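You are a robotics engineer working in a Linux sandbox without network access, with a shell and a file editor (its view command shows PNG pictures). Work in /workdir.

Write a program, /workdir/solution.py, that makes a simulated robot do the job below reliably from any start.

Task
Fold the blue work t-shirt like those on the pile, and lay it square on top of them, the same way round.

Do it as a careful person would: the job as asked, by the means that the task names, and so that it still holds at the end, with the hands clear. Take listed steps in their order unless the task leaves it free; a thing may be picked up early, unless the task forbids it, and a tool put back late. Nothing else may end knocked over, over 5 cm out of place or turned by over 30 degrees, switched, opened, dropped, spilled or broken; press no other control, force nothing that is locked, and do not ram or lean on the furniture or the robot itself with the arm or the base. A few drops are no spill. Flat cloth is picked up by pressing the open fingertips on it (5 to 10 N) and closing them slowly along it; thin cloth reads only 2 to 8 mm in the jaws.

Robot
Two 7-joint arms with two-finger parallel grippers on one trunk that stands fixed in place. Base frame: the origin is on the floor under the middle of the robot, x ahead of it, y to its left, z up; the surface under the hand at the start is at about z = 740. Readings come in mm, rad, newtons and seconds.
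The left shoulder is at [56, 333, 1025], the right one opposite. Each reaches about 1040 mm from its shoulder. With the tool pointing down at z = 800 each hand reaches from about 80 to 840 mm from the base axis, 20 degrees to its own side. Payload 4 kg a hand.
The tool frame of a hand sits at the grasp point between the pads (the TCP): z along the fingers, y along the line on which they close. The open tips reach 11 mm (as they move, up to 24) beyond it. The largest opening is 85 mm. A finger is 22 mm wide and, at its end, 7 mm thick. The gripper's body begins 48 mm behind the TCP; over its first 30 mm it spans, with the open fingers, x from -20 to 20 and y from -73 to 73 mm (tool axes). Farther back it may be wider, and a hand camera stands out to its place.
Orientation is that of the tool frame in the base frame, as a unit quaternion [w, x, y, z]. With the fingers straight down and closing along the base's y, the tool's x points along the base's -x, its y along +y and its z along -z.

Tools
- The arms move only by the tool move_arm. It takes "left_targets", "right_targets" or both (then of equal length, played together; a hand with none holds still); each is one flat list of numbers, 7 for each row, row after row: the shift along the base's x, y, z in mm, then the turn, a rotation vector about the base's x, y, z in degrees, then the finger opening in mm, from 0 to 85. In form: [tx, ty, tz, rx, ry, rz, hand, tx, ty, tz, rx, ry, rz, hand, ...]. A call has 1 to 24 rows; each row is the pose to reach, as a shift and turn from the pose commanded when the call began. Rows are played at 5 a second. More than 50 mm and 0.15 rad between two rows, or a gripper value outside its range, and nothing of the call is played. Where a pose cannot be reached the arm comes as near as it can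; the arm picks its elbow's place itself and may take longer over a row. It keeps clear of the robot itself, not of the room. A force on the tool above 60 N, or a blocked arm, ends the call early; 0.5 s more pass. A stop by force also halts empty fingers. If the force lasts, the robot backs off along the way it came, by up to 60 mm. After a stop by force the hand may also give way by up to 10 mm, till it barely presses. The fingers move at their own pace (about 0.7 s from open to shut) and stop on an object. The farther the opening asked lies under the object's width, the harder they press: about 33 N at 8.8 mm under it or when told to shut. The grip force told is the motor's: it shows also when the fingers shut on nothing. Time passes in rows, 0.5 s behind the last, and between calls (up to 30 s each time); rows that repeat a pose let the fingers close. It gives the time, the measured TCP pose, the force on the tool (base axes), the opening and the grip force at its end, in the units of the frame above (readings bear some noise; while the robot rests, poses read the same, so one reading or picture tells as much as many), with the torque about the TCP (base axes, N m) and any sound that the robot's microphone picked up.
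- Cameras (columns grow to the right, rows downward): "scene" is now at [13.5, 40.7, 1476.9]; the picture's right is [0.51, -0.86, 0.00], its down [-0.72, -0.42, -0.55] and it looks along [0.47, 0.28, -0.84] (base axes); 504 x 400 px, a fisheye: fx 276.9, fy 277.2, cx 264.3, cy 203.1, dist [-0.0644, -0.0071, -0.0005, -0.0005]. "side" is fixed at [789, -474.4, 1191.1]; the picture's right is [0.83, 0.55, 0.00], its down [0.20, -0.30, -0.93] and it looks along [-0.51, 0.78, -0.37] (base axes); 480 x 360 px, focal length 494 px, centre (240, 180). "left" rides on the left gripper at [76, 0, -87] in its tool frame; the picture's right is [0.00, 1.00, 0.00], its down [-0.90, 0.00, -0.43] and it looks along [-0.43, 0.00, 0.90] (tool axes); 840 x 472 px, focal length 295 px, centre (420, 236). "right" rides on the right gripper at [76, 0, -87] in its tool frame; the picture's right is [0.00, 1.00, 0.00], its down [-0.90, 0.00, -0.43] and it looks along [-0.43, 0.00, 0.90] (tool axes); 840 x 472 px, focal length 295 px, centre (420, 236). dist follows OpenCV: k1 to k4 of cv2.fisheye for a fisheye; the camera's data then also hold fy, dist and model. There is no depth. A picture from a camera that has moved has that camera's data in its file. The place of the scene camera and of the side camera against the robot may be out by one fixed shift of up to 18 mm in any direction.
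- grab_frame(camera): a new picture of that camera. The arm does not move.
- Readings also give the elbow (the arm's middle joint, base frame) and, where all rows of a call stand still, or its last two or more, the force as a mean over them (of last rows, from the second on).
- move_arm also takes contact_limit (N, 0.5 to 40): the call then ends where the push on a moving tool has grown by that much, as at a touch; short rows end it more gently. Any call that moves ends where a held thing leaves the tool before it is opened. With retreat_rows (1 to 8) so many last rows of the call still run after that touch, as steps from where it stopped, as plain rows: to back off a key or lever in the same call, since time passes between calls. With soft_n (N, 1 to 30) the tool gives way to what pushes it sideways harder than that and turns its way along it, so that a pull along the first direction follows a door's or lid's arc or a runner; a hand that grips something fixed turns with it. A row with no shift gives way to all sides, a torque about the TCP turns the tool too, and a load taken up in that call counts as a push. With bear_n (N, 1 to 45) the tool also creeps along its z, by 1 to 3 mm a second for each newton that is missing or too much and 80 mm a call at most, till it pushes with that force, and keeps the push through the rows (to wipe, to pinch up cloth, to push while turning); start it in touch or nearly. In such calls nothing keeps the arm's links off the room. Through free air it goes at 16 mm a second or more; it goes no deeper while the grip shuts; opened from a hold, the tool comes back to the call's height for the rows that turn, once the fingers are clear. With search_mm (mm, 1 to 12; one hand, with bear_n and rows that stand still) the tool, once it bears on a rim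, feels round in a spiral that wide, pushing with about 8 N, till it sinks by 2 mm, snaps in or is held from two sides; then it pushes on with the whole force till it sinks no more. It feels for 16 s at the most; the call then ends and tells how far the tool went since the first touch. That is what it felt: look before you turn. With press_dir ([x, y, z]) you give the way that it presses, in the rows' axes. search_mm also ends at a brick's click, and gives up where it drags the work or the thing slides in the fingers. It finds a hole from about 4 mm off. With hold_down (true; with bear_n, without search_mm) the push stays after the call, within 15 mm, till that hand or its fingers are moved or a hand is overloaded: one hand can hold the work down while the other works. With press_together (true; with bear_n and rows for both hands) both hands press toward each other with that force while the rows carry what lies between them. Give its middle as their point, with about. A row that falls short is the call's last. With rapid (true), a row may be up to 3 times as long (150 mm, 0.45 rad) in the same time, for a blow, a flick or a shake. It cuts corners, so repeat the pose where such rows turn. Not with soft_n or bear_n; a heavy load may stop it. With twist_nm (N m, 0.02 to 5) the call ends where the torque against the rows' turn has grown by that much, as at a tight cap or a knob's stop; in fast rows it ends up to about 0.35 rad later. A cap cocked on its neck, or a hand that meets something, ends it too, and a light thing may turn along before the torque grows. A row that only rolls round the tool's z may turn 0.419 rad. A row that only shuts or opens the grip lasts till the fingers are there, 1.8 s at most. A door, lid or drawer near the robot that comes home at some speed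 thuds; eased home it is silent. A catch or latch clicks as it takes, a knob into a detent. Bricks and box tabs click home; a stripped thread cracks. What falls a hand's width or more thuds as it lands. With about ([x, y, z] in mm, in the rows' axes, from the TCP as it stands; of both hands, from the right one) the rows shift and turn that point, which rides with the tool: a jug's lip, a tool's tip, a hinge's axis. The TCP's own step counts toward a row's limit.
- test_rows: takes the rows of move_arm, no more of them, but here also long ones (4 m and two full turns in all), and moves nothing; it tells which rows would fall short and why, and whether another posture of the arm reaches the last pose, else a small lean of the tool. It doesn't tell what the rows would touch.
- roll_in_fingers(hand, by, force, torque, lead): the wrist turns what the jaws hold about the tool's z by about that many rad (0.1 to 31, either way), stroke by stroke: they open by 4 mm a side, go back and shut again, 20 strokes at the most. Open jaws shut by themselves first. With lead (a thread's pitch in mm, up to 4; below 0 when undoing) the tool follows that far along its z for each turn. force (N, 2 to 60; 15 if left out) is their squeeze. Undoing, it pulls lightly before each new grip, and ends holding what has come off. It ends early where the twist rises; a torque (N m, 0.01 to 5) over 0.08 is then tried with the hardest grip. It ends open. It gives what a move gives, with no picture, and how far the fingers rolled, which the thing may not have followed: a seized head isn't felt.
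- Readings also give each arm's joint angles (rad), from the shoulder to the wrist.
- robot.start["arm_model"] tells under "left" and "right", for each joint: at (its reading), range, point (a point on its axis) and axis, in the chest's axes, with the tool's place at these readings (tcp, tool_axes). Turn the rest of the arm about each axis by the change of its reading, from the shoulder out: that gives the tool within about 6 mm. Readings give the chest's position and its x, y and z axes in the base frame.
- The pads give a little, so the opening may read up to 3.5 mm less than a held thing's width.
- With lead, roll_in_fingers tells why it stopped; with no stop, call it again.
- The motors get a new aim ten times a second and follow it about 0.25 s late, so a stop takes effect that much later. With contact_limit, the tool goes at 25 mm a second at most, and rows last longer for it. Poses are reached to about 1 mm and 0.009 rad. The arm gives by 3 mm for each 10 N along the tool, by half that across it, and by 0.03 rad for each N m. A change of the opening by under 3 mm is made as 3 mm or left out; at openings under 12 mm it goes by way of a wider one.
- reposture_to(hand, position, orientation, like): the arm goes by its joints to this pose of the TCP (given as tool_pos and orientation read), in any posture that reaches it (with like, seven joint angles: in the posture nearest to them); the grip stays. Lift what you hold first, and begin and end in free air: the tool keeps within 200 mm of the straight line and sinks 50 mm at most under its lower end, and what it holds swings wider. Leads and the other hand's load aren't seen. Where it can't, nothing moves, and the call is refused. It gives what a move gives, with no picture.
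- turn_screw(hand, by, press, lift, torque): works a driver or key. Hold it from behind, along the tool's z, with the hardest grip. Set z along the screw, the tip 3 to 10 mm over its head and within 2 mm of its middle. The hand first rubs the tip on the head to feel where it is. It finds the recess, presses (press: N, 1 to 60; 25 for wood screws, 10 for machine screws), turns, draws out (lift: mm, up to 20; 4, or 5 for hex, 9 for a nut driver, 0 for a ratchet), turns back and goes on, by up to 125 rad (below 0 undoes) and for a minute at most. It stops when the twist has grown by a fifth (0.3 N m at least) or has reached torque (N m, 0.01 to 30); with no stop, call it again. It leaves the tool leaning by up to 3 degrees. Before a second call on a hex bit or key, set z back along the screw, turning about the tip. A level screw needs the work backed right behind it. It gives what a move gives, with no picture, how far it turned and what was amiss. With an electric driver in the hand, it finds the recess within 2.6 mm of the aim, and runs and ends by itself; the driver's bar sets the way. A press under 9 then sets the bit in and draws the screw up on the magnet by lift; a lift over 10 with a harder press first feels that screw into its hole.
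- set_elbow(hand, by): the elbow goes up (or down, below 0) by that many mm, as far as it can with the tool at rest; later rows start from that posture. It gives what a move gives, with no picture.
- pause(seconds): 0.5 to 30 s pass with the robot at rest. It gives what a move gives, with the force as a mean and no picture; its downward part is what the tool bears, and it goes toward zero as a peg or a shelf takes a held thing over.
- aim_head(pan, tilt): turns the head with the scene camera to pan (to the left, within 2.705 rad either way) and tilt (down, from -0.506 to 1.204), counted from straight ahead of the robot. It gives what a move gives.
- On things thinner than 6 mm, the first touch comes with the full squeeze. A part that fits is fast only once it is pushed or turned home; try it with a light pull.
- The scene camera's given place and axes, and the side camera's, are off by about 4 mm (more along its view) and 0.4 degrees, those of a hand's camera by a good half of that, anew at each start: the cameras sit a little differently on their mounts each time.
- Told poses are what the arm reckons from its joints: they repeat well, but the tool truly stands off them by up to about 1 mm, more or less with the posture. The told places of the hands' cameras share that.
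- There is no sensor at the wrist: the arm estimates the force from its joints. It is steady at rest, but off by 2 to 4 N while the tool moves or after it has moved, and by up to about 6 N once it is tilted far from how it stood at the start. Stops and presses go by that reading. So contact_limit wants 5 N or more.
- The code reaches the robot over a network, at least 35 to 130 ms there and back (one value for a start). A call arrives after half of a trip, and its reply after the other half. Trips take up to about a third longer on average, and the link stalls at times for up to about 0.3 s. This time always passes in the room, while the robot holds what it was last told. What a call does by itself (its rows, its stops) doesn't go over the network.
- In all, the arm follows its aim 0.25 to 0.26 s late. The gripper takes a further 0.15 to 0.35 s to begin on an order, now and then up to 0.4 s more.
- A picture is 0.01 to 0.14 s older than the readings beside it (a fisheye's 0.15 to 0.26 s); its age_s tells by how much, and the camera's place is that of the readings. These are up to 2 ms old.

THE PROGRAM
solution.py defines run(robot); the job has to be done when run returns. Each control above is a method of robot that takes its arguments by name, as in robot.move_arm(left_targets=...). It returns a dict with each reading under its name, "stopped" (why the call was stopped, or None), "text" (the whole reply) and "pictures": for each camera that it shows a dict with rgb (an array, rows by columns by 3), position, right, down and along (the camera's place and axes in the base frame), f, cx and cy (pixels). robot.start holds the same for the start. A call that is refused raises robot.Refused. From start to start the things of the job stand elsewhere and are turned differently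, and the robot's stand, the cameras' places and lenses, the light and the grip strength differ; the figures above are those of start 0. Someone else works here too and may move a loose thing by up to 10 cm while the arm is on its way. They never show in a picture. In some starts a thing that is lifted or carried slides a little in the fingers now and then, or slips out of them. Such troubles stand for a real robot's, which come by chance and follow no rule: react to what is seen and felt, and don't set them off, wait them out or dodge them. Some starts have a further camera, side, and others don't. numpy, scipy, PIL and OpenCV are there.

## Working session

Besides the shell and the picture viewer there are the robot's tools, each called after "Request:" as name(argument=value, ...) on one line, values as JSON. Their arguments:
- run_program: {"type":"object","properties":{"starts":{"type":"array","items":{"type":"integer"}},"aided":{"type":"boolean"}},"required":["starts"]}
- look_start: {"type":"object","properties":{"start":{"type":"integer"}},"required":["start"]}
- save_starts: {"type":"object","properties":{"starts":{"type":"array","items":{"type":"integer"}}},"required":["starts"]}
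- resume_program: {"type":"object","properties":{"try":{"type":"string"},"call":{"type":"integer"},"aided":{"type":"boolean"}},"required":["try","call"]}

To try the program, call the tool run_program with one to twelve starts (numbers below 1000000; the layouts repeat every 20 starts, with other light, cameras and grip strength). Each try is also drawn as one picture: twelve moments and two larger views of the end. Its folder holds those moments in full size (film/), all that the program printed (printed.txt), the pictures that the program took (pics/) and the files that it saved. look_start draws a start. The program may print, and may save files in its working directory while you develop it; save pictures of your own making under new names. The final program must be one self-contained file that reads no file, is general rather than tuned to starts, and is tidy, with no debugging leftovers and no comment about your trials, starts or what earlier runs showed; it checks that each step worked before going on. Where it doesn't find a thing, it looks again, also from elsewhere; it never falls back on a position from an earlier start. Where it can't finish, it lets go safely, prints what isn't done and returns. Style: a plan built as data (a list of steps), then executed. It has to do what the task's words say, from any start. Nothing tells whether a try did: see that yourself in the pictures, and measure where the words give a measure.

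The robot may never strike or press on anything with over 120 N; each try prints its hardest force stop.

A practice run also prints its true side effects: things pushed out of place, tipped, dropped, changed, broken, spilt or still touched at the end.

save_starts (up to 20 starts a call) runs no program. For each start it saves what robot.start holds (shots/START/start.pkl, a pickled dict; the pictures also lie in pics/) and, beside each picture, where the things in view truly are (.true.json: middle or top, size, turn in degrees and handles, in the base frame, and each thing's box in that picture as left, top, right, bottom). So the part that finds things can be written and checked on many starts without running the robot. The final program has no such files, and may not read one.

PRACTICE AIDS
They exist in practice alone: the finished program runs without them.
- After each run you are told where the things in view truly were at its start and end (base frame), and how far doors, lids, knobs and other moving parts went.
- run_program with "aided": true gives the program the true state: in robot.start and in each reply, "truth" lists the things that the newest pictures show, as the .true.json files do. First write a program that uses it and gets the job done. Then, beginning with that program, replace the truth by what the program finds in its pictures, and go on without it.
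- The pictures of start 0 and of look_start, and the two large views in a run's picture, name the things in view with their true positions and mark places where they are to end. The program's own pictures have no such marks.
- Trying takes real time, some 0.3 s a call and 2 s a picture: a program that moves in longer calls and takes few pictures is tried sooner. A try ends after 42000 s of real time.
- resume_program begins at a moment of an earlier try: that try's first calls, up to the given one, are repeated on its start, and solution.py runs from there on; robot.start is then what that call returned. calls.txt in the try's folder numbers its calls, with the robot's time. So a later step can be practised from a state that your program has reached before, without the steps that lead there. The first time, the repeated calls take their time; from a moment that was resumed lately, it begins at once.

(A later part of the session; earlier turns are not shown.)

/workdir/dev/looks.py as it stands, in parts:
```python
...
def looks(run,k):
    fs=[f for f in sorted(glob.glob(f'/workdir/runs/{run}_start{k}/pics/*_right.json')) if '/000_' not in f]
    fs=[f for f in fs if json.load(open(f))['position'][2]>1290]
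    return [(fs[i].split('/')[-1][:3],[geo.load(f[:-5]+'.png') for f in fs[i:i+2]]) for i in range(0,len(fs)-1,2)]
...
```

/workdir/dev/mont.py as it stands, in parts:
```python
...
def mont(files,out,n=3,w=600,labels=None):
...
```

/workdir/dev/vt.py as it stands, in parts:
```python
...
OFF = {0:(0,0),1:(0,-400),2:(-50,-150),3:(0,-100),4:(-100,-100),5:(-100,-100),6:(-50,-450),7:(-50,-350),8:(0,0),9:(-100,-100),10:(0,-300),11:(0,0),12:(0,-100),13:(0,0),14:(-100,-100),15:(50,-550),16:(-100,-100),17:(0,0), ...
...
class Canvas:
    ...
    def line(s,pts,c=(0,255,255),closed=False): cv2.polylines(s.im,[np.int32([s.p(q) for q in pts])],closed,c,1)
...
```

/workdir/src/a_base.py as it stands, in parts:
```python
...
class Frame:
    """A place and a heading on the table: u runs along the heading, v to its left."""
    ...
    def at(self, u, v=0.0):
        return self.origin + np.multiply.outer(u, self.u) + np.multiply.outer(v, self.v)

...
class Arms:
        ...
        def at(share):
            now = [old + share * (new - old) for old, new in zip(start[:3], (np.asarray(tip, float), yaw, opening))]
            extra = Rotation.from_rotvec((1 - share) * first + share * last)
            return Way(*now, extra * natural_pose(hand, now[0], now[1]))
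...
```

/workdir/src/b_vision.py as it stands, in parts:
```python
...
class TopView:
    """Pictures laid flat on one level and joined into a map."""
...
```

```bash
cd /workdir && cat src/variants.py src/dev_tail.py dev/build.sh dev/ends.py dev/looks.py dev/vt.py dev/lg.sh dev/dry.py; ls runs/023 runs/023/* | head -80
```

```text
_P5 = {"left": [(100, 268, 438), (-20, 340, 590), (370, 260, 300), (410, 200, 138), (410, 200, 28)],
       "right": [(100, -152, 438), (-20, -230, 550), (390, -270, 250), (465, -275, 150), (480, -275, 80)]}
VARIANTS = {
    60: dict(FOLD=dict(op=46, out=7, tilt=10, press=7, sweep=0, half=100)),
    62: dict(FOLD=dict(op=64, out=8, tilt=10, press=8, sweep=0, half=100), OPENING=_P5),
    63: dict(FOLD=dict(op=64, out=8, tilt=0, press=12, sweep=-1, half=100)),
    64: dict(FOLD=dict(op=85, out=8, tilt=6, press=8, sweep=0, half=100), OPENING=_P5),
    65: dict(FOLD=dict(op=50, out=20, tilt=12, press=4, sweep=1, half=100)),
    68: dict(FOLD=dict(op=64, out=8, tilt=12, press=8, sweep=1, half=100), OPENING=_P5),
}

# ======================= development only =======================
import time as _time, traceback as _tb
_LOG = open("log.txt", "w")
def print(*a):
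    _LOG.write(" ".join(str(np.round(x, 1).tolist() if isinstance(x, (np.ndarray, float, np.floating)) else x) for x in a) + "\n"); _LOG.flush()
class _Spy:
    def __init__(s, robot):
        s._r, s.start, s.Refused, s._n, s._t = robot, robot.start, robot.Refused, 0, _time.time()
    def __getattr__(s, name):
        def call(**kw):
            import sys
            f, names = sys._getframe(1), []
            while f and len(names) < 2:
                if f.f_code.co_name not in ("_play", "move", "<genexpr>", "call", "picture", "set_fingers", "<dictcomp>", "press", "sweep_shut"): names.append(f.f_code.co_name)
                f = f.f_back
            if names[-1] == "take_fold" and not getattr(_Spy, "aimed", 0):
                _Spy.aimed = 1; s._r.aim_head(pan=-0.65, tilt=0.6); s._n += 1
            r = getattr(s._r, name)(**kw); s._n += 1
            if name == "grab_frame":
                for t in r.get("truth", []) or []:
                    if "work" in t["name"] and r["pictures"][kw["camera"]]["along"][0] > 0 and r["pictures"][kw["camera"]]["position"][2] > 1300:
                        print("     truth", {k: np.round(v).astype(int).tolist() for k, v in t.items() if k in ("centre", "size", "own_corners", "neck", "top_z", "yaw")}, t.get("lies_open"), "pic", s._n)
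                return r
            out = f"{s._n} [{names[1] if len(names) > 1 else ''}.{names[0]}] real {_time.time() - s._t:.0f} t {r['t']:.1f} " + ("TOUCH" if "changed by" in (r["stopped"] or "") else (r["stopped"] or "")[:80])
            for h in HANDS:
                if h + "_targets" in kw or kw.get("hand") == h:
                    w, x, y, z = r[h + "_orientation"]; R = Rotation.from_quat([x, y, z, w])
                    out += f" | {h[0]} {np.round(np.array(r[h + '_tool_pos']) + R.apply([0, 0, TIP])).astype(int).tolist()} lean {np.degrees(np.arccos(min(1, -R.apply([0, 0, 1])[2]))):.0f} F {r[h + '_wrist_force']} w {r[h + '_grip_width']} g {r[h + '_finger_force']}"
                    j = r[h + "_joint angles"]
                    if max(abs(j[0]), abs(j[2]), abs(j[4]), abs(j[6]) - 0.8) > 2 or j[1] < -0.5: out += f" J {np.round(j, 1).tolist()}"
            extra = [l for l in r["text"].split("\n") if "short" in l or "sound" in l or "microphone" in l or "could not" in l]
            print(out, *(extra or ()))
            if names[0] == "carry" and kw["left_targets"][-7:] == kw["left_targets"][-14:-7]: s._r.grab_frame(camera="scene"); s._n += 1
            return r
        return call
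_run = run
def run(robot):
    p = list(robot.start["left_tool_pos"]) + list(robot.start["right_tool_pos"])
    k = min(_POSES, key=lambda k: sum(abs(a - b) for a, b in zip(_POSES[k], p)), default=None)
    globals().update(VARIANTS.get(k, {}))
    print("variant", k, VARIANTS.get(k))
    try:
        _run(_Spy(robot))
    except Exception:
        print(_tb.format_exc())
#!/bin/bash
cd /workdir/src
python3 - > /tmp/poses.py <<'X'
import pickle
exec(open('variants.py').read())
print('_POSES =', {k: [float(x) for h in ('left', 'right') for x in pickle.load(open(f'../shots/{k}/start.pkl', 'rb'))[h + '_tool_pos']] for k in VARIANTS})
X
cat a_base.py b_vision.py c_steps.py variants.py /tmp/poses.py dev_tail.py > ../solution.py
# usage: ends.py RUN width start...  : the last pack on the table and the end on the pile, in the T frame
exec(open('/workdir/dev/looks.py').read().split("if __name__")[0])
run,w=sys.argv[1],int(sys.argv[2]); ims=[];lab=[]
for a in sys.argv[3:]:
    r,k=(a.split('_') if '_' in a else (run,a)); k=int(k); dx,dy=OFF[k%20]; L=looks(r,k)
    name,P=L[-1]
    v=TopView(P,795); c=Canvas(v.rgb,220+dx,740+dx,-572+dy,-132+dy,1.5,0.7)
    im=np.ascontiguousarray(c.im[:,:,::-1]); cv2.rectangle(im,(int((-132+209)*1.5),int((740-667)*1.5)),(int((-132+495)*1.5),int((740-295)*1.5)),(0,255,255),1)
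    ims.append(im); lab.append(f'{a}:{name}')
mont(ims,'/workdir/v/m.png',min(len(ims),3),w,lab)
# usage: looks.py RUN cols width start[:from[:to]]...   mosaics of each look, in the T frame
exec(open('/workdir/dev/vt.py').read())
def looks(run,k):
    fs=[f for f in sorted(glob.glob(f'/workdir/runs/{run}_start{k}/pics/*_right.json')) if '/000_' not in f]
    fs=[f for f in fs if json.load(open(f))['position'][2]>1290]
    return [(fs[i].split('/')[-1][:3],[geo.load(f[:-5]+'.png') for f in fs[i:i+2]]) for i in range(0,len(fs)-1,2)]
if __name__=='__main__':
    run,n,w=sys.argv[1],int(sys.argv[2]),int(sys.argv[3]); ims=[];lab=[]
    for a in sys.argv[4:]:
        a=[int(x) for x in a.split(':')]; k=a[0]; dx,dy=OFF[k%20]
        for name,P in looks(run,k)[(a[1] if len(a)>1 else 4):(a[2] if len(a)>2 else None)]:
            pile=P[0]['position'][1]-dy<-100 and OFF[k%20][1]>-560 and abs(P[0]['position'][1]-70)>5
            y=P[0]['position'][1]-dy if pile else 85
            v=TopView(P,795 if pile else 745); c=Canvas(v.rgb,220+dx,1010+dx,y-400+dy,y+400+dy,1.0,0.7)
            ims.append(geo.grid(c.im[:,:,::-1],220,1010,y-400,y+400,1.0)); lab.append(f'{k}:{name}')
        while len(ims)%n and os.environ.get('PAD'): ims.append(ims[-1]*0); lab.append('')
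    mont(ims,'/workdir/v/m.png',n,w,lab)
import sys,glob,json; sys.path.insert(0,'/workdir/dev')
import geo; from mont import mont
import os
src=''.join(open('/workdir/src/'+f).read() for f in ('a_base.py','b_vision.py','c_steps.py') if os.path.exists('/workdir/src/'+f))
exec(compile(src,'src','exec'))
OFF = {0:(0,0),1:(0,-400),2:(-50,-150),3:(0,-100),4:(-100,-100),5:(-100,-100),6:(-50,-450),7:(-50,-350),8:(0,0),9:(-100,-100),10:(0,-300),11:(0,0),12:(0,-100),13:(0,0),14:(-100,-100),15:(50,-550),16:(-100,-100),17:(0,0),18:(-100,-400),19:(-100,-450)}
def pics(run,k): return [geo.load(f) for f in sorted(glob.glob(f'/workdir/runs/{run}_start{k}/pics/*_right.png')) if '/000_' not in f]
class Canvas:
    def __init__(s,rgb,x0,x1,y0,y1,res=1.0,gamma=0.8):
        xs=np.arange(x1,x0,-res);ys=np.arange(y1,y0,-res);X,Y=np.meshgrid(xs,ys,indexing='ij')
        o=cv2.remap(np.float32(rgb),np.float32((Y-GRID[0,0,1])/CELL),np.float32((X-GRID[0,0,0])/CELL),cv2.INTER_LINEAR)
        s.im=np.ascontiguousarray(np.clip(255*(np.maximum(o,0)/255)**gamma,0,255).astype(np.uint8)[:,:,::-1]);s.a=(x1,y1,res)
    def p(s,q): return (int(round((s.a[1]-q[1])/s.a[2])),int(round((s.a[0]-q[0])/s.a[2])))
    def dot(s,q,c=(0,0,255),r=4): cv2.circle(s.im,s.p(q),r,c,-1)
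    def line(s,pts,c=(0,255,255),closed=False): cv2.polylines(s.im,[np.int32([s.p(q) for q in pts])],closed,c,1)
    def mask(s,m,c=(0,255,0)):
        for k in cv2.findContours(np.uint8(m),cv2.RETR_LIST,cv2.CHAIN_APPROX_NONE)[0]: s.line(GRID[k[:,0,1],k[:,0,0]],c,True)
#!/bin/bash
r=$1; shift
for k in "$@"; do echo "== $k"; sed -E 's/real [0-9]+ //; s/F \[[^]]*\] //g' /workdir/runs/${r}_start$k/log.txt | grep -vE "take_pictures|\.release\]|set_down\] " | sed -E "s/'own_corners'/oc/; s/'//g" | cut -c1-230; done
import sys,pickle,runpy,numpy as np,json,glob,os,cv2
from scipy.spatial.transform import Rotation as Rot
OFF = {0:(0,0),1:(0,-400),2:(-50,-150),3:(0,-100),4:(-100,-100),5:(-100,-100),6:(-50,-450),7:(-50,-350),8:(0,0),9:(-100,-100),10:(0,-300),11:(0,0),12:(0,-100),13:(0,0),14:(-100,-100),15:(50,-550),16:(-100,-100),17:(0,0),18:(-100,-400),19:(-100,-450)}
def rect(x0,x1,y0,y1): return np.array([[x0,y0],[x0,y1],[x1,y1],[x1,y0]],float)
def sym(h): h=np.array(h,float); return np.vstack([h,h[::-1]*[1,-1]])
def place(p,o,a): c,s=np.cos(np.radians(a)),np.sin(np.radians(a)); return p@np.array([[c,s],[-s,c]])+o
TOP=[(-24,0),(-20,50),(0,80),(-18,95)]
class Fake:
    class Refused(Exception): pass
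    def __init__(s,k):
        s.start=pickle.load(open(f'/workdir/shots/{k}/start.pkl','rb')); s.st=dict(s.start); s.st['stopped']=None; s.off=np.array(OFF[k%20],float)
        s.pile=np.array([481,-352.])+s.off; s.ptop=779; s.said=set()
        s.shirt=np.array([[445,-45],[470,-10],[450,50],[520,110],[490,150],[530,195],[570,160],[700,130],[715,0],[530,-80]],float)+s.off
        s.o,s.a,s.len=None,0,650
    def R(s,h): q=s.st[h+'_orientation']; return Rot.from_quat(list(q[1:])+[q[0]])
    def tip(s,h): return np.array(s.st[h+'_tool_pos'])+s.R(h).apply([0,0,22])
    def step(s):
        f=sys._getframe(); names=[]
        while f: names.append(f.f_code.co_name); f=f.f_back
        return names[names.index('run')-1], names
    def say(s,*a):
        if a[:3] not in s.said: s.said.add(a[:3]); print('   ',*a)
    def move_arm(s,**kw):
        step,names=s.step(); s.st['stopped']=None; tr={}; before={h:s.tip(h) for h in('left','right')}
        for h in('left','right'):
            q0=s.R(h); p0=np.array(s.st[h+'_tool_pos'])
            if h+'_targets' not in kw: tr[h]=(p0[None],Rot.concatenate([q0])); continue
            r=np.array(kw[h+'_targets']).reshape(-1,7);assert len(r)<=24 and np.isfinite(r).all()
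            a=np.vstack([np.zeros(7),r])
            assert np.linalg.norm(np.diff(a[:,:3],axis=0),axis=1).max()<=50,'step'
            R=Rot.from_rotvec(a[:,3:6],degrees=True);assert (R[1:]*R[:-1].inv()).magnitude().max()<=0.15,'turn'
            tr[h]=(p0+a[:,:3],R*q0)
            n=np.linalg.norm(p0+a[:,:3]-(R*q0).apply([0,0,310.])-[60,330 if h=='left' else -330,1025],axis=1)
            if n.max()>722 or n.min()<262: s.say('reach',step,h,round(n.min()),round(n.max()),np.round(p0+r[-1,:3]))
            s.st[h+'_tool_pos']=list(p0+r[-1,:3]);rows=len(r)
            q=(R[-1]*q0).as_quat();s.st[h+'_orientation']=[q[3],*q[:3]]
            s.st[h+'_grip_width']=max(r[-1,6],3);s.st[h+'_finger_force']=30
            if 'press' in names:
                lean=np.degrees(np.arccos(min(1,-s.R(h).apply([0,0,1])[2])))
                if lean>24: s.say('lean',step,h,round(lean))
            if 'contact_limit' in kw:
                t=s.tip(h); z=s.ptop if (np.abs(t[:2]-s.pile)<[180,138]).all() else (729 if r[-1,6]>80 else 741)
                if t[2]<z:
                    s.st[h+'_tool_pos'][2]+=z-t[2]; s.st['stopped']='changed by'
                    lean=np.degrees(np.arccos(min(1,-s.R(h).apply([0,0,1])[2])))
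                    if lean>24: s.say('lean',step,h,round(lean))
        pts=np.array([[0,0,0],[0,0,-80],[0,0,-160],[0,0,-240],[0,0,-310],[76,0,-87.]])
        P={h:np.stack([tr[h][0]+tr[h][1].apply(p) for p in pts],1) for h in tr}
        d=np.linalg.norm(P['left'][:,:,None]-P['right'][:,None],axis=-1).min()
        if d<135: s.say('close',step,'',round(d))
        for h in P:
            q=P[h]-[*s.off,0]
            if ((q[...,0]>795-35+0.3*(q[...,2]-740))&(q[...,1]>312-50)&(q[...,2]<1040)).any(): s.say('stand',step,h)
        s.st['t']+=rows*0.2+0.6
        mid=(s.tip('left')+s.tip('right'))[:2]/2
        if step=='open_by_sleeves' and 'release' in names: s.shirt=place(sym([(0,0),(0,290),(-60,290),(-80,235),(-340,220),(-340,0)]),s.off+[700,122],3)
        if step=='lay_face_down' and 'carry' in names and s.tip('left')[2]>1400: s.a=np.degrees(np.arctan2(*(s.tip('left')-s.tip('right'))[1::-1]))-90; s.o=mid
        if step=='lay_face_down' and 'carry' in names and s.tip('left')[2]<800:
            s.len=np.linalg.norm(s.o-mid)+15; s.half=TOP+[(-80,230),(-150,285),(-280,260),(-285,235),(-999,225),(-999,0)]; s.say('landing','','',np.round(s.o-s.off),round(s.a),round(s.len))
        if step=='fold_sleeves' and 'release' in names: s.half=TOP+[(-40,138),(-250,142),(-999,225),(-999,0)]
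        if step=='stretch_out' and 'slide' in names and s.len<640: s.o=place(np.array([[650-s.len,0]]),s.o,s.a)[0]; s.len=650
        if step=='fold_corners' and 'release' in names: s.half=TOP+[(-40,138),(-250,142),(-400,175),(-999,130),(-999,0)]
        if step=='straighten_sides' and 'release' in names: s.half=TOP+[(-40,138),(-250,142),(-999,130),(-999,0)]
        if step=='fold_in_half' and 'release' in names and s.len>400: s.half=TOP+[(-40,138),(-999,140),(-999,0)]; s.len=370; s.o=place(np.array([[100.,0]]),mid,s.a)[0]
        if step.startswith('turn_') and 'slide' in names and 'bear_n' in kw and 'press' not in names: s.a=-90 if s.a>-45 else -180; s.o=place(np.array([[195.,0]]),mid,s.a)[0]
        if step=='lay_on_pile' and 'carry' in names and np.abs(mid-s.pile)[1]<50: s.o=None; s.shirt=None; s.ptop=799
        for h in tr:
            if h+'_targets' in kw and 'take_fold' in names and kw[h+'_targets'][-1]==0: s.st[h+'_grip_width']=8
        if 'push_pile' in names and 'contact_limit' not in kw and s.tip('right')[2]<745 and before['right'][2]<745:
            y=s.tip('right')[1]; s.pile[1]=max(s.pile[1],y+149) if before['right'][1]<s.pile[1] else min(s.pile[1],y-149); s.say('pile',step,'',np.round(s.pile-s.off))
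        if s.o is not None and hasattr(s,'half'): s.shirt=place(np.maximum(sym(s.half),[-s.len,-999]),s.o,s.a)
        return dict(s.st)
    def reposture_to(s,hand,position,orientation,like=None):
        s.st[hand+'_tool_pos']=position;s.st[hand+'_orientation']=orientation;s.st[hand+'_joint angles']=like;return dict(s.st)
    def aim_head(s,**kw): return dict(s.st)
    def grab_frame(s,camera):
        if camera=='scene': return {'truth':[{'name':'work','own_corners':[[680+s.off[0],s.off[1]+40,742]]*4}],'pictures':{'scene':dict(along=[0,0,0])}}
        R=s.R(camera); c=dict(position=np.array(s.st[camera+'_tool_pos'])+R.apply([76,0,-87]),right=R.apply([0,1,0]),down=R.apply([-.903,0,-.43]),along=R.apply([-.43,0,.903]),f=295,cx=420,cy=236)
        u,v=np.meshgrid((np.arange(840)-420)/295,(np.arange(472)-236)/295); d=c['along']+u[...,None]*c['right']+v[...,None]*c['down']
        im=np.full((472,840,3),130,np.uint8); o=s.off
        pile=place(sym(TOP+[(-40,138),(-360,138),(-360,0)]),s.pile+[180,0],0)
        for poly,z,col in ((rect(300,990,-510,730)+o,740,(205,175,125)),(rect(795,990,312,730)+o,740,(220,220,220)),(rect(330,680,457,720)+o,740,(120,120,130)),(s.shirt,744,(50,80,150)),(pile,s.ptop-10,(50,80,150)),(rect(-25,15,-85,85)+s.pile,s.ptop,(230,230,230))):
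            if poly is None: continue
            m=cv2.fillPoly(np.zeros((2400,1200),np.uint8),[np.int32(poly+[0,1400])],1)
            t=(z-c['position'][2])/np.minimum(d[...,2],-1e-3); P=c['position'][:2]+t[...,None]*d[...,:2]+[0,1400]
            im[cv2.remap(m,np.float32(P[...,0]),np.float32(P[...,1]),cv2.INTER_NEAREST)>0]=col
        return {'pictures':{camera:dict(c,rgb=im)}}
    def __getattr__(s,n): raise AttributeError(n)
os.makedirs('/tmp/dry',exist_ok=True);os.chdir('/tmp/dry')
for k in sys.argv[1:]:
    print('layout',k); f=Fake(int(k));runpy.run_path('/workdir/solution.py')['run'](f);print('   t',round(f.st['t']),flush=True); os.system('grep -A22 Traceback log.txt; grep -E "trouble|done" log.txt')ls: cannot access 'runs/023': No such file or directory
ls: cannot access 'runs/023/*': No such file or directory
```

```bash
cd /workdir && cat > dev/ends.py <<'X'
# usage: ends.py RUN width start...  : the end on the pile, in the T frame
exec(open('/workdir/dev/looks.py').read().split("if __name__")[0])
run,w=sys.argv[1],int(sys.argv[2]); ims=[];lab=[]
for a in sys.argv[3:]:
    r,k=(a.split('_') if '_' in a else (run,a)); k=int(k); dx,dy=OFF[k%20]; L=looks(r,k)
    name,P=L[-1]
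    v=TopView(P,790); c=Canvas(v.rgb,220+dx,740+dx,-572+dy,-132+dy,0.66,0.7)
    c.line(Frame((481+dx,-352+dy),1).at(np.array([-186,-186,186,186]),np.array([-143,143,143,-143])),(0,255,255),True)
    ims.append(c.im); lab.append(f'{a}:{name}')
mont(ims,'/workdir/v/m.png',min(len(ims),3),w,lab)
X
python3 dev/ends.py 023 600 60 62 68 63; ls runs/023_start60 runs/023_start60/film; cat runs/023_start60/printed.txt | tail -20; cat dev/mont.py
```

```text
runs/023_start60:
calls.txt
film
film.png
log.txt
pics
printed.txt
solution.py

runs/023_start60/film:
00_0s.png
01_24s.png
02_44s.png
03_74s.png
04_101s.png
05_108s.png
06_129s.png
07_160s.png
08_190s.png
09_241s.png
10_286s.png
11_336s.png
import sys,cv2,numpy as np,glob,os
def mont(files,out,n=3,w=600,labels=None):
    ims=[]
    for i,f in enumerate(files):
        im=cv2.imread(f) if isinstance(f,str) else f
        im=cv2.resize(im,(w,int(im.shape[0]*w/im.shape[1])),interpolation=cv2.INTER_AREA if im.shape[1]>w else cv2.INTER_CUBIC)
        lab=labels[i] if labels else (('/'.join(f.split('/')[-3::2])) if isinstance(f,str) else str(i))
        cv2.putText(im,lab,(4,16),0,0.5,(0,0,0),3);cv2.putText(im,lab,(4,16),0,0.5,(0,255,255),1)
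        ims.append(im)
    rows=[]
    for k in range(0,len(ims),n):
        r=ims[k:k+n];h=max(i.shape[0] for i in r)
        r=[np.pad(i,((0,h-i.shape[0]),(0,0),(0,0))) for i in r]
        while len(r)<n: r.append(r[0]*0)
        rows.append(np.hstack(r))
    cv2.imwrite(out,np.vstack(rows))
if __name__=='__main__':
    mont(sys.argv[3:],'/workdir/v/m.png',int(sys.argv[1]),int(sys.argv[2]))
```

View /workdir/v/m.png

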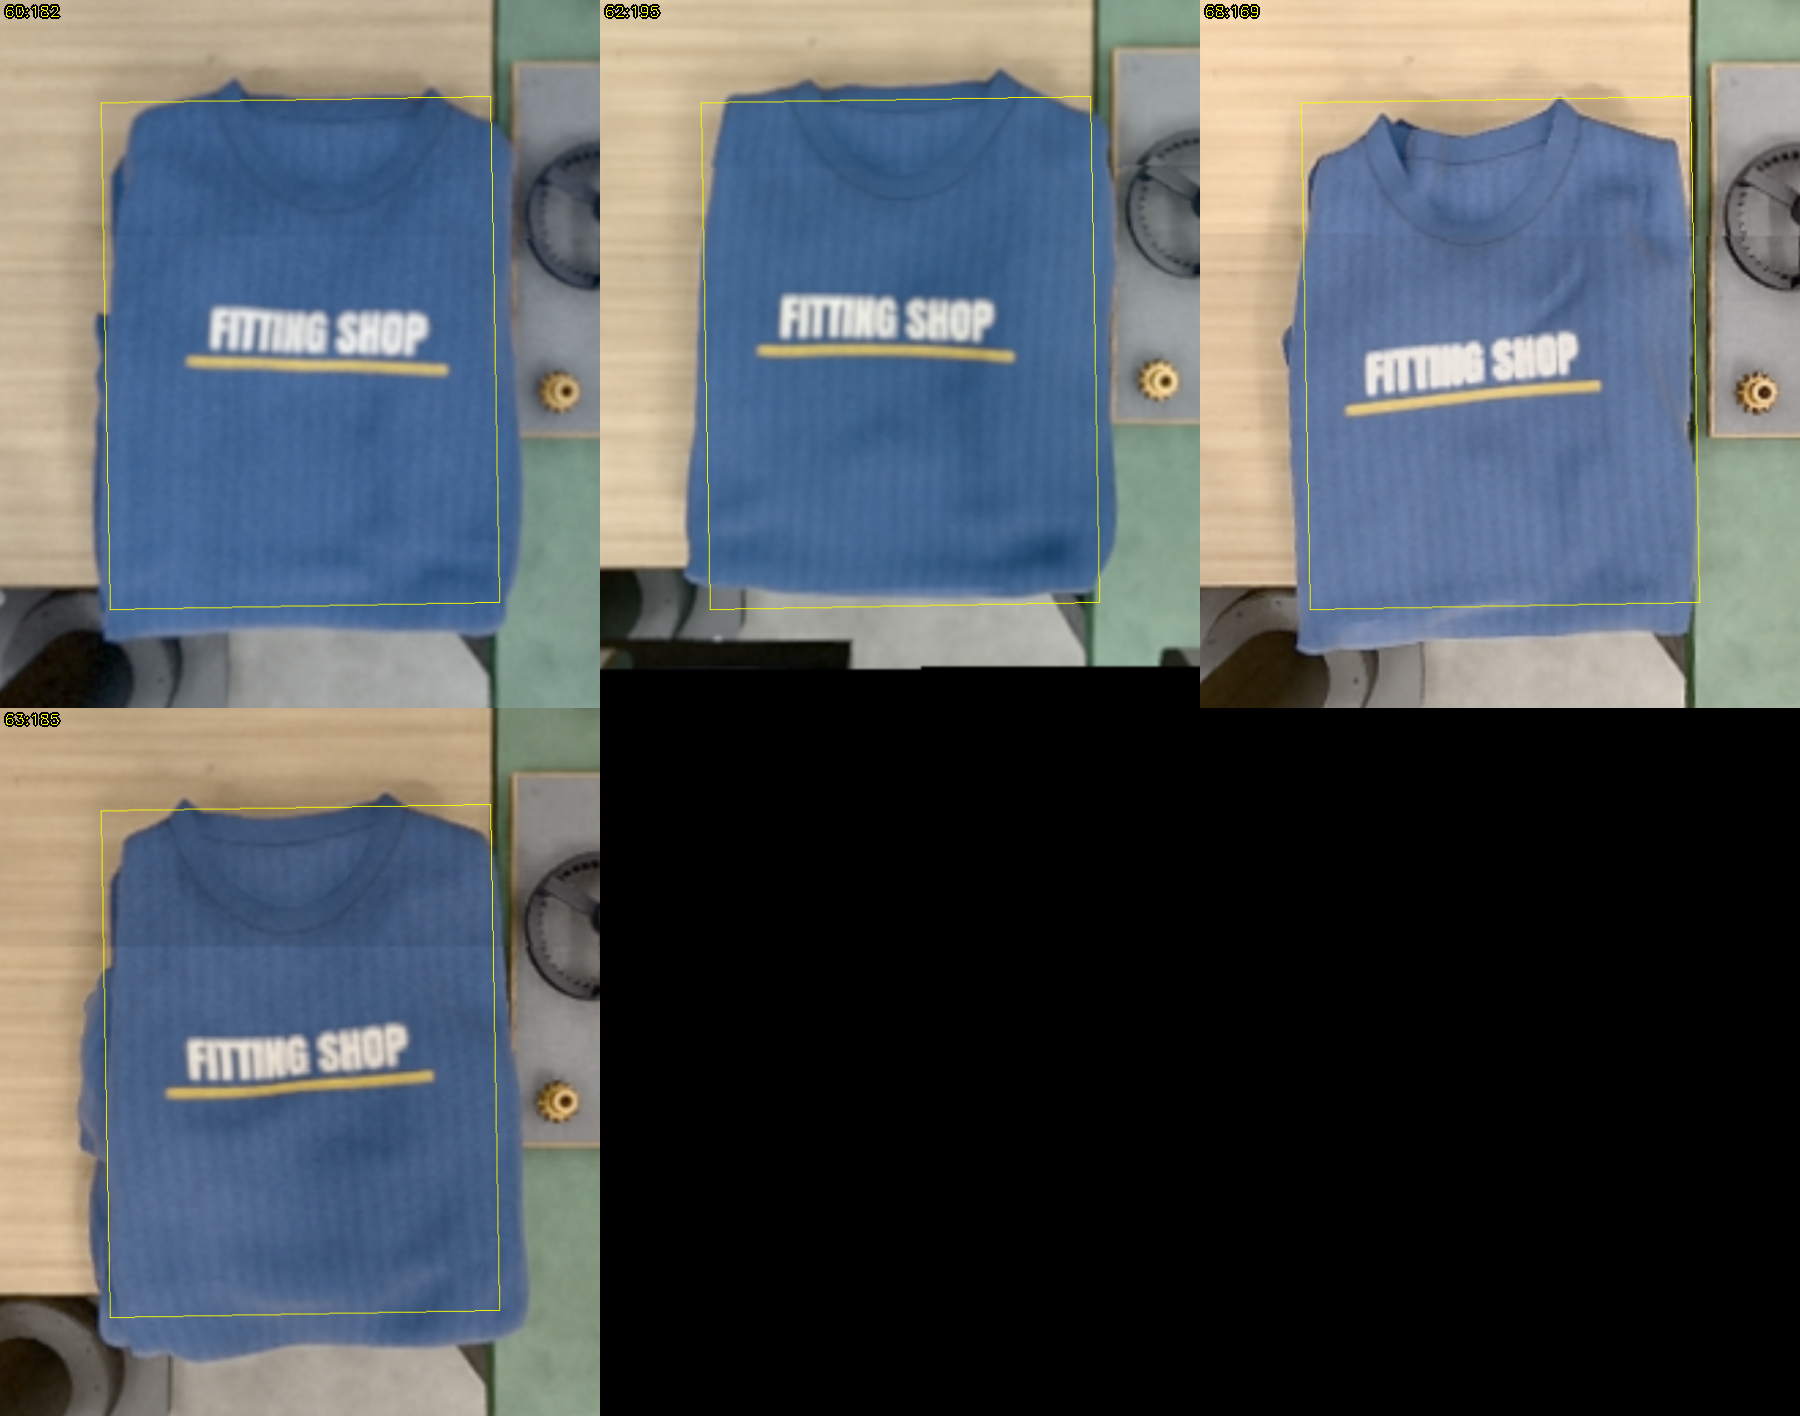

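```bash
cd /workdir && for k in 60 62 68 63; do echo == $k; grep -E "truth|pack|step:" runs/023_start$k/log.txt | cut -c1-260; done; ls runs/023_start60/pics | tail -5; cat runs/023_start60/pics/182_right.true.json 2>/dev/null | head -50
```

```text
== 60
step: find the pile, the shirt and the free table
     truth {'centre': [571, 43, 777], 'top_z': 848, 'own_corners': [[466, 22, 742], [571, 77, 742], [502, 172, 741], [513, -3, 741]], 'neck': [696, 123, 742]} 0.1 pic 6
     truth {'centre': [571, 43, 777], 'top_z': 848, 'own_corners': [[466, 22, 742], [571, 77, 742], [502, 172, 741], [513, -3, 741]], 'neck': [696, 123, 742]} 0.1 pic 13
     truth {'centre': [571, 43, 777], 'top_z': 848, 'own_corners': [[466, 22, 742], [571, 77, 742], [502, 172, 741], [513, -3, 741]], 'neck': [696, 123, 742]} 0.1 pic 17
     truth {'centre': [571, 43, 777], 'top_z': 848, 'own_corners': [[466, 22, 742], [571, 77, 742], [502, 172, 741], [513, -3, 741]], 'neck': [696, 123, 742]} 0.1 pic 24
step: open the shirt by its sleeves
     truth {'centre': [666, 103, 755], 'top_z': 806, 'own_corners': [[472, -119, 742], [412, 330, 745], [667, 357, 766], [725, -151, 741]], 'neck': [749, 152, 742]} 0.5 pic 38
step: lay it out face down
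     truth {'centre': [663, 22, 746], 'top_z': 771, 'own_corners': [[298, -172, 743], [321, 280, 745], [856, 231, 741], [825, -206, 741]], 'neck': [958, 2, 742]} 0.9 pic 56
step: fold in the sleeves
     truth {'centre': [671, 16, 750], 'top_z': 794, 'own_corners': [[329, -196, 753], [346, 268, 754], [838, 66, 751], [840, -79, 758]], 'neck': [960, 0, 742]} 0.6 pic 72
step: stretch it out
step: fold in the corners of the hem
     truth {'centre': [669, 14, 751], 'top_z': 795, 'own_corners': [[335, -36, 762], [336, 59, 759], [837, 67, 751], [838, -80, 758]], 'neck': [960, 0, 742]} 0.5 pic 88
step: straighten the sides
     truth {'centre': [668, 12, 751], 'top_z': 795, 'own_corners': [[335, -36, 762], [342, 53, 749], [835, 67, 751], [838, -79, 758]], 'neck': [960, 1, 742]} 0.5 pic 100
step: fold it in half
     truth {'centre': [684, 17, 754], 'top_z': 789, 'own_corners': [[753, -63, 767], [758, 86, 761], [757, 77, 750], [761, -58, 760]], 'neck': [884, 15, 742]} 0.3 pic 114
step: turn it round on the table
     truth {'centre': [546, 74, 753], 'top_z': 787, 'own_corners': [[472, -2, 765], [624, 10, 761], [615, 10, 750], [475, -6, 756]], 'neck': [565, -124, 742]} 0.3 pic 125
     truth {'centre': [486, 59, 752], 'top_z': 787, 'own_corners': [[408, 127, 765], [422, -18, 760], [423, -9, 750], [403, 122, 756]], 'neck': [286, 24, 740]} 0.3 pic 136
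step: bring the pile within reach
step: lay the shirt on the pile
pack [463.4, 56.5] -175.4 395.0 282.0
     truth {'centre': [448, -362, 791], 'top_z': 825, 'own_corners': [[495, -250, 784], [524, -422, 786], [545, -457, 792], [555, -280, 782]], 'neck': [671, -379, 778]} 0.4 pic 153
step: put the pile back in its place
== 62
step: find the pile, the shirt and the free table
     truth {'centre': [539, -83, 777], 'top_z': 848, 'own_corners': [[453, -147, 742], [525, -53, 742], [421, 4, 741], [506, -150, 741]], 'neck': [617, 43, 742]} 0.1 pic 6
     truth {'centre': [539, -83, 777], 'top_z': 848, 'own_corners': [[453, -147, 742], [525, -53, 742], [421, 4, 741], [506, -150, 741]], 'neck': [617, 43, 742]} 0.1 pic 13
     truth {'centre': [539, -83, 777], 'top_z': 848, 'own_corners': [[453, -147, 742], [525, -53, 742], [421, 4, 741], [506, -150, 741]], 'neck': [617, 43, 742]} 0.1 pic 17
     truth {'centre': [539, -83, 777], 'top_z': 848, 'own_corners': [[453, -147, 742], [525, -53, 742], [421, 4, 741], [506, -150, 741]], 'neck': [617, 43, 742]} 0.1 pic 24
step: open the shirt by its sleeves
     truth {'centre': [645, -60, 754], 'top_z': 798, 'own_corners': [[401, -267, 742], [375, 180, 751], [642, 183, 744], [711, -345, 741]], 'neck': [709, -1, 742]} 0.6 pic 38
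step: lay it out face down
     truth {'centre': [615, -127, 745], 'top_z': 766, 'own_corners': [[246, -319, 741], [304, 110, 743], [792, 85, 741], [769, -346, 741]], 'neck': [916, -138, 742]} 0.9 pic 56
step: fold in the sleeves
     truth {'centre': [624, -119, 749], 'top_z': 787, 'own_corners': [[272, -346, 746], [314, 115, 748], [796, -27, 753], [802, -205, 756]], 'neck': [924, -134, 742]} 0.6 pic 72
step: stretch it out
step: fold in the corners of the hem
     truth {'centre': [623, -119, 750], 'top_z': 787, 'own_corners': [[268, -192, 760], [319, -31, 778], [795, -27, 753], [800, -206, 757]], 'neck': [925, -134, 742]} 0.5 pic 88
step: straighten the sides
     truth {'centre': [623, -121, 750], 'top_z': 789, 'own_corners': [[268, -189, 760], [324, -29, 779], [790, -30, 753], [800, -206, 757]], 'neck': [923, -131, 742]} 0.5 pic 100
     truth {'centre': [623, -118, 750], 'top_z': 790, 'own_corners': [[277, -187, 764], [324, -29, 779], [790, -30, 753], [792, -205, 757]], 'neck': [919, -136, 742]} 0.5 pic 112
step: fold it in half
     truth {'centre': [676, -124, 754], 'top_z': 790, 'own_corners': [[804, -219, 759], [798, -48, 759], [736, -31, 752], [742, -206, 756]], 'neck': [868, -134, 742]} 0.3 pic 126
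step: turn it round on the table
     truth {'centre': [500, -75, 753], 'top_z': 791, 'own_corners': [[419, -217, 755], [592, -185, 760], [603, -124, 751], [424, -149, 754]], 'neck': [512, -267, 742]} 0.3 pic 137
     truth {'centre': [440, -94, 753], 'top_z': 791, 'own_corners': [[304, -18, 754], [325, -184, 762], [381, -201, 752], [370, -19, 753]], 'neck': [249, -107, 742]} 0.3 pic 148
step: bring the pile within reach
step: lay the shirt on the pile
pack [426.3, -92.9] -177.3 377.0 294.0
     truth {'centre': [413, -505, 793], 'top_z': 818, 'own_corners': [[537, -409, 793], [498, -590, 783], [504, -619, 780], [503, -416, 800]], 'neck': [620, -504, 778]} 0.3 pic 165
step: put the pile back in its place
== 68
step: find the pile, the shirt and the free table
     truth {'centre': [603, 128, 777], 'top_z': 848, 'own_corners': [[511, 75, 742], [593, 160, 742], [498, 229, 741], [563, 66, 741]], 'neck': [697, 243, 742]} 0.1 pic 6
     truth {'centre': [603, 128, 777], 'top_z': 848, 'own_corners': [[511, 75, 742], [593, 160, 742], [498, 229, 741], [563, 66, 741]], 'neck': [697, 243, 742]} 0.1 pic 13
     truth {'centre': [603, 128, 777], 'top_z': 848, 'own_corners': [[511, 75, 742], [593, 160, 742], [498, 229, 741], [563, 66, 741]], 'neck': [697, 243, 742]} 0.1 pic 17
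     truth {'centre': [603, 128, 777], 'top_z': 848, 'own_corners': [[511, 75, 742], [593, 160, 742], [498, 229, 741], [563, 66, 741]], 'neck': [697, 243, 742]} 0.1 pic 24
step: open the shirt by its sleeves
     truth {'centre': [681, 100, 754], 'top_z': 813, 'own_corners': [[472, -117, 742], [415, 334, 747], [699, 353, 760], [765, -172, 741]], 'neck': [785, 152, 741]} 0.5 pic 38
step: lay it out face down
     truth {'centre': [658, 21, 745], 'top_z': 767, 'own_corners': [[291, -168, 750], [319, 281, 744], [862, 250, 749], [805, -226, 741]], 'neck': [950, -10, 742]} 0.9 pic 56
step: fold in the sleeves
     truth {'centre': [668, 26, 750], 'top_z': 796, 'own_corners': [[319, -190, 752], [350, 288, 745], [845, 89, 756], [830, -62, 759]], 'neck': [959, -1, 742]} 0.6 pic 72
step: stretch it out
step: fold in the corners of the hem
     truth {'centre': [667, 28, 750], 'top_z': 797, 'own_corners': [[329, -21, 766], [338, 80, 762], [844, 90, 755], [828, -60, 759]], 'neck': [959, -1, 742]} 0.5 pic 88
step: straighten the sides
step: fold it in half
     truth {'centre': [684, 32, 753], 'top_z': 788, 'own_corners': [[763, -68, 749], [811, 52, 746], [752, 109, 755], [755, -44, 752]], 'neck': [875, 24, 742]} 0.3 pic 102
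step: turn it round on the table
     truth {'centre': [543, 75, 752], 'top_z': 783, 'own_corners': [[450, -14, 750], [578, -47, 746], [629, 18, 755], [474, -2, 751]], 'neck': [557, -113, 742]} 0.3 pic 113
     truth {'centre': [490, 56, 752], 'top_z': 785, 'own_corners': [[393, 138, 750], [367, 17, 747], [437, -34, 754], [406, 115, 751]], 'neck': [300, 24, 742]} 0.3 pic 124
step: bring the pile within reach
step: lay the shirt on the pile
pack [467.4, 52.8] -172.2 384.0 284.0
     truth {'centre': [435, -350, 792], 'top_z': 824, 'own_corners': [[524, -271, 792], [535, -417, 793], [526, -447, 801], [521, -288, 796]], 'neck': [642, -328, 781]} 0.3 pic 141
step: put the pile back in its place
== 63
step: find the pile, the shirt and the free table
     truth {'centre': [559, -32, 777], 'top_z': 848, 'own_corners': [[462, -76, 742], [552, 1, 742], [463, 78, 741], [512, -90, 741]], 'neck': [662, 74, 742]} 0.1 pic 6
     truth {'centre': [559, -32, 777], 'top_z': 848, 'own_corners': [[462, -76, 742], [552, 1, 742], [463, 78, 741], [512, -90, 741]], 'neck': [662, 74, 742]} 0.1 pic 13
     truth {'centre': [559, -32, 777], 'top_z': 848, 'own_corners': [[462, -76, 742], [552, 1, 742], [463, 78, 741], [512, -90, 741]], 'neck': [662, 74, 742]} 0.1 pic 17
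     truth {'centre': [559, -32, 777], 'top_z': 848, 'own_corners': [[462, -76, 742], [552, 1, 742], [463, 78, 741], [512, -90, 741]], 'neck': [662, 74, 742]} 0.1 pic 24
step: open the shirt by its sleeves
     truth {'centre': [672, -3, 754], 'top_z': 793, 'own_corners': [[486, -216, 745], [413, 224, 752], [670, 248, 763], [757, -268, 741]], 'neck': [728, 52, 742]} 0.5 pic 38
step: lay it out face down
     truth {'centre': [657, -87, 746], 'top_z': 771, 'own_corners': [[292, -271, 742], [328, 176, 754], [843, 132, 745], [783, -279, 741]], 'neck': [943, -119, 742]} 0.8 pic 55
step: fold in the sleeves
     truth {'centre': [664, -98, 750], 'top_z': 795, 'own_corners': [[295, -270, 741], [345, 136, 756], [835, -39, 753], [798, -234, 760]], 'neck': [944, -119, 742]} 0.6 pic 71
step: stretch it out
step: fold in the corners of the hem
     truth {'centre': [663, -98, 752], 'top_z': 796, 'own_corners': [[305, -155, 747], [336, 20, 778], [832, -37, 753], [798, -235, 760]], 'neck': [944, -119, 742]} 0.5 pic 87
step: straighten the sides
     truth {'centre': [661, -96, 752], 'top_z': 795, 'own_corners': [[313, -172, 749], [347, -16, 747], [831, -35, 753], [787, -235, 761]], 'neck': [943, -124, 742]} 0.5 pic 103
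step: fold it in half
     truth {'centre': [673, -98, 755], 'top_z': 804, 'own_corners': [[773, -221, 774], [724, -57, 795], [758, -28, 752], [714, -230, 760]], 'neck': [869, -120, 742]} 0.3 pic 117
step: turn it round on the table
     truth {'centre': [544, -27, 754], 'top_z': 803, 'own_corners': [[449, -148, 784], [591, -71, 795], [626, -102, 752], [415, -85, 763]], 'neck': [544, -229, 742]} 0.3 pic 128
     truth {'centre': [488, -42, 754], 'top_z': 794, 'own_corners': [[375, 40, 789], [440, -97, 794], [411, -124, 752], [421, 77, 763]], 'neck': [287, -68, 742]} 0.3 pic 139
step: bring the pile within reach
step: lay the shirt on the pile
pack [466.0, -42.2] -175.0 394.0 295.0
     truth {'centre': [438, -452, 790], 'top_z': 821, 'own_corners': [[471, -311, 778], [492, -536, 796], [539, -547, 781], [529, -307, 769]], 'neck': [663, -444, 781]} 0.4 pic 156
step: put the pile back in its place
177_scene.png
182_right.json
182_right.png
184_right.json
184_right.png
```

```bash
cd /workdir && PAD=1 python3 dev/looks.py 023 6 330 60:4 62:4 68:4 
```

```text
(no output)
```

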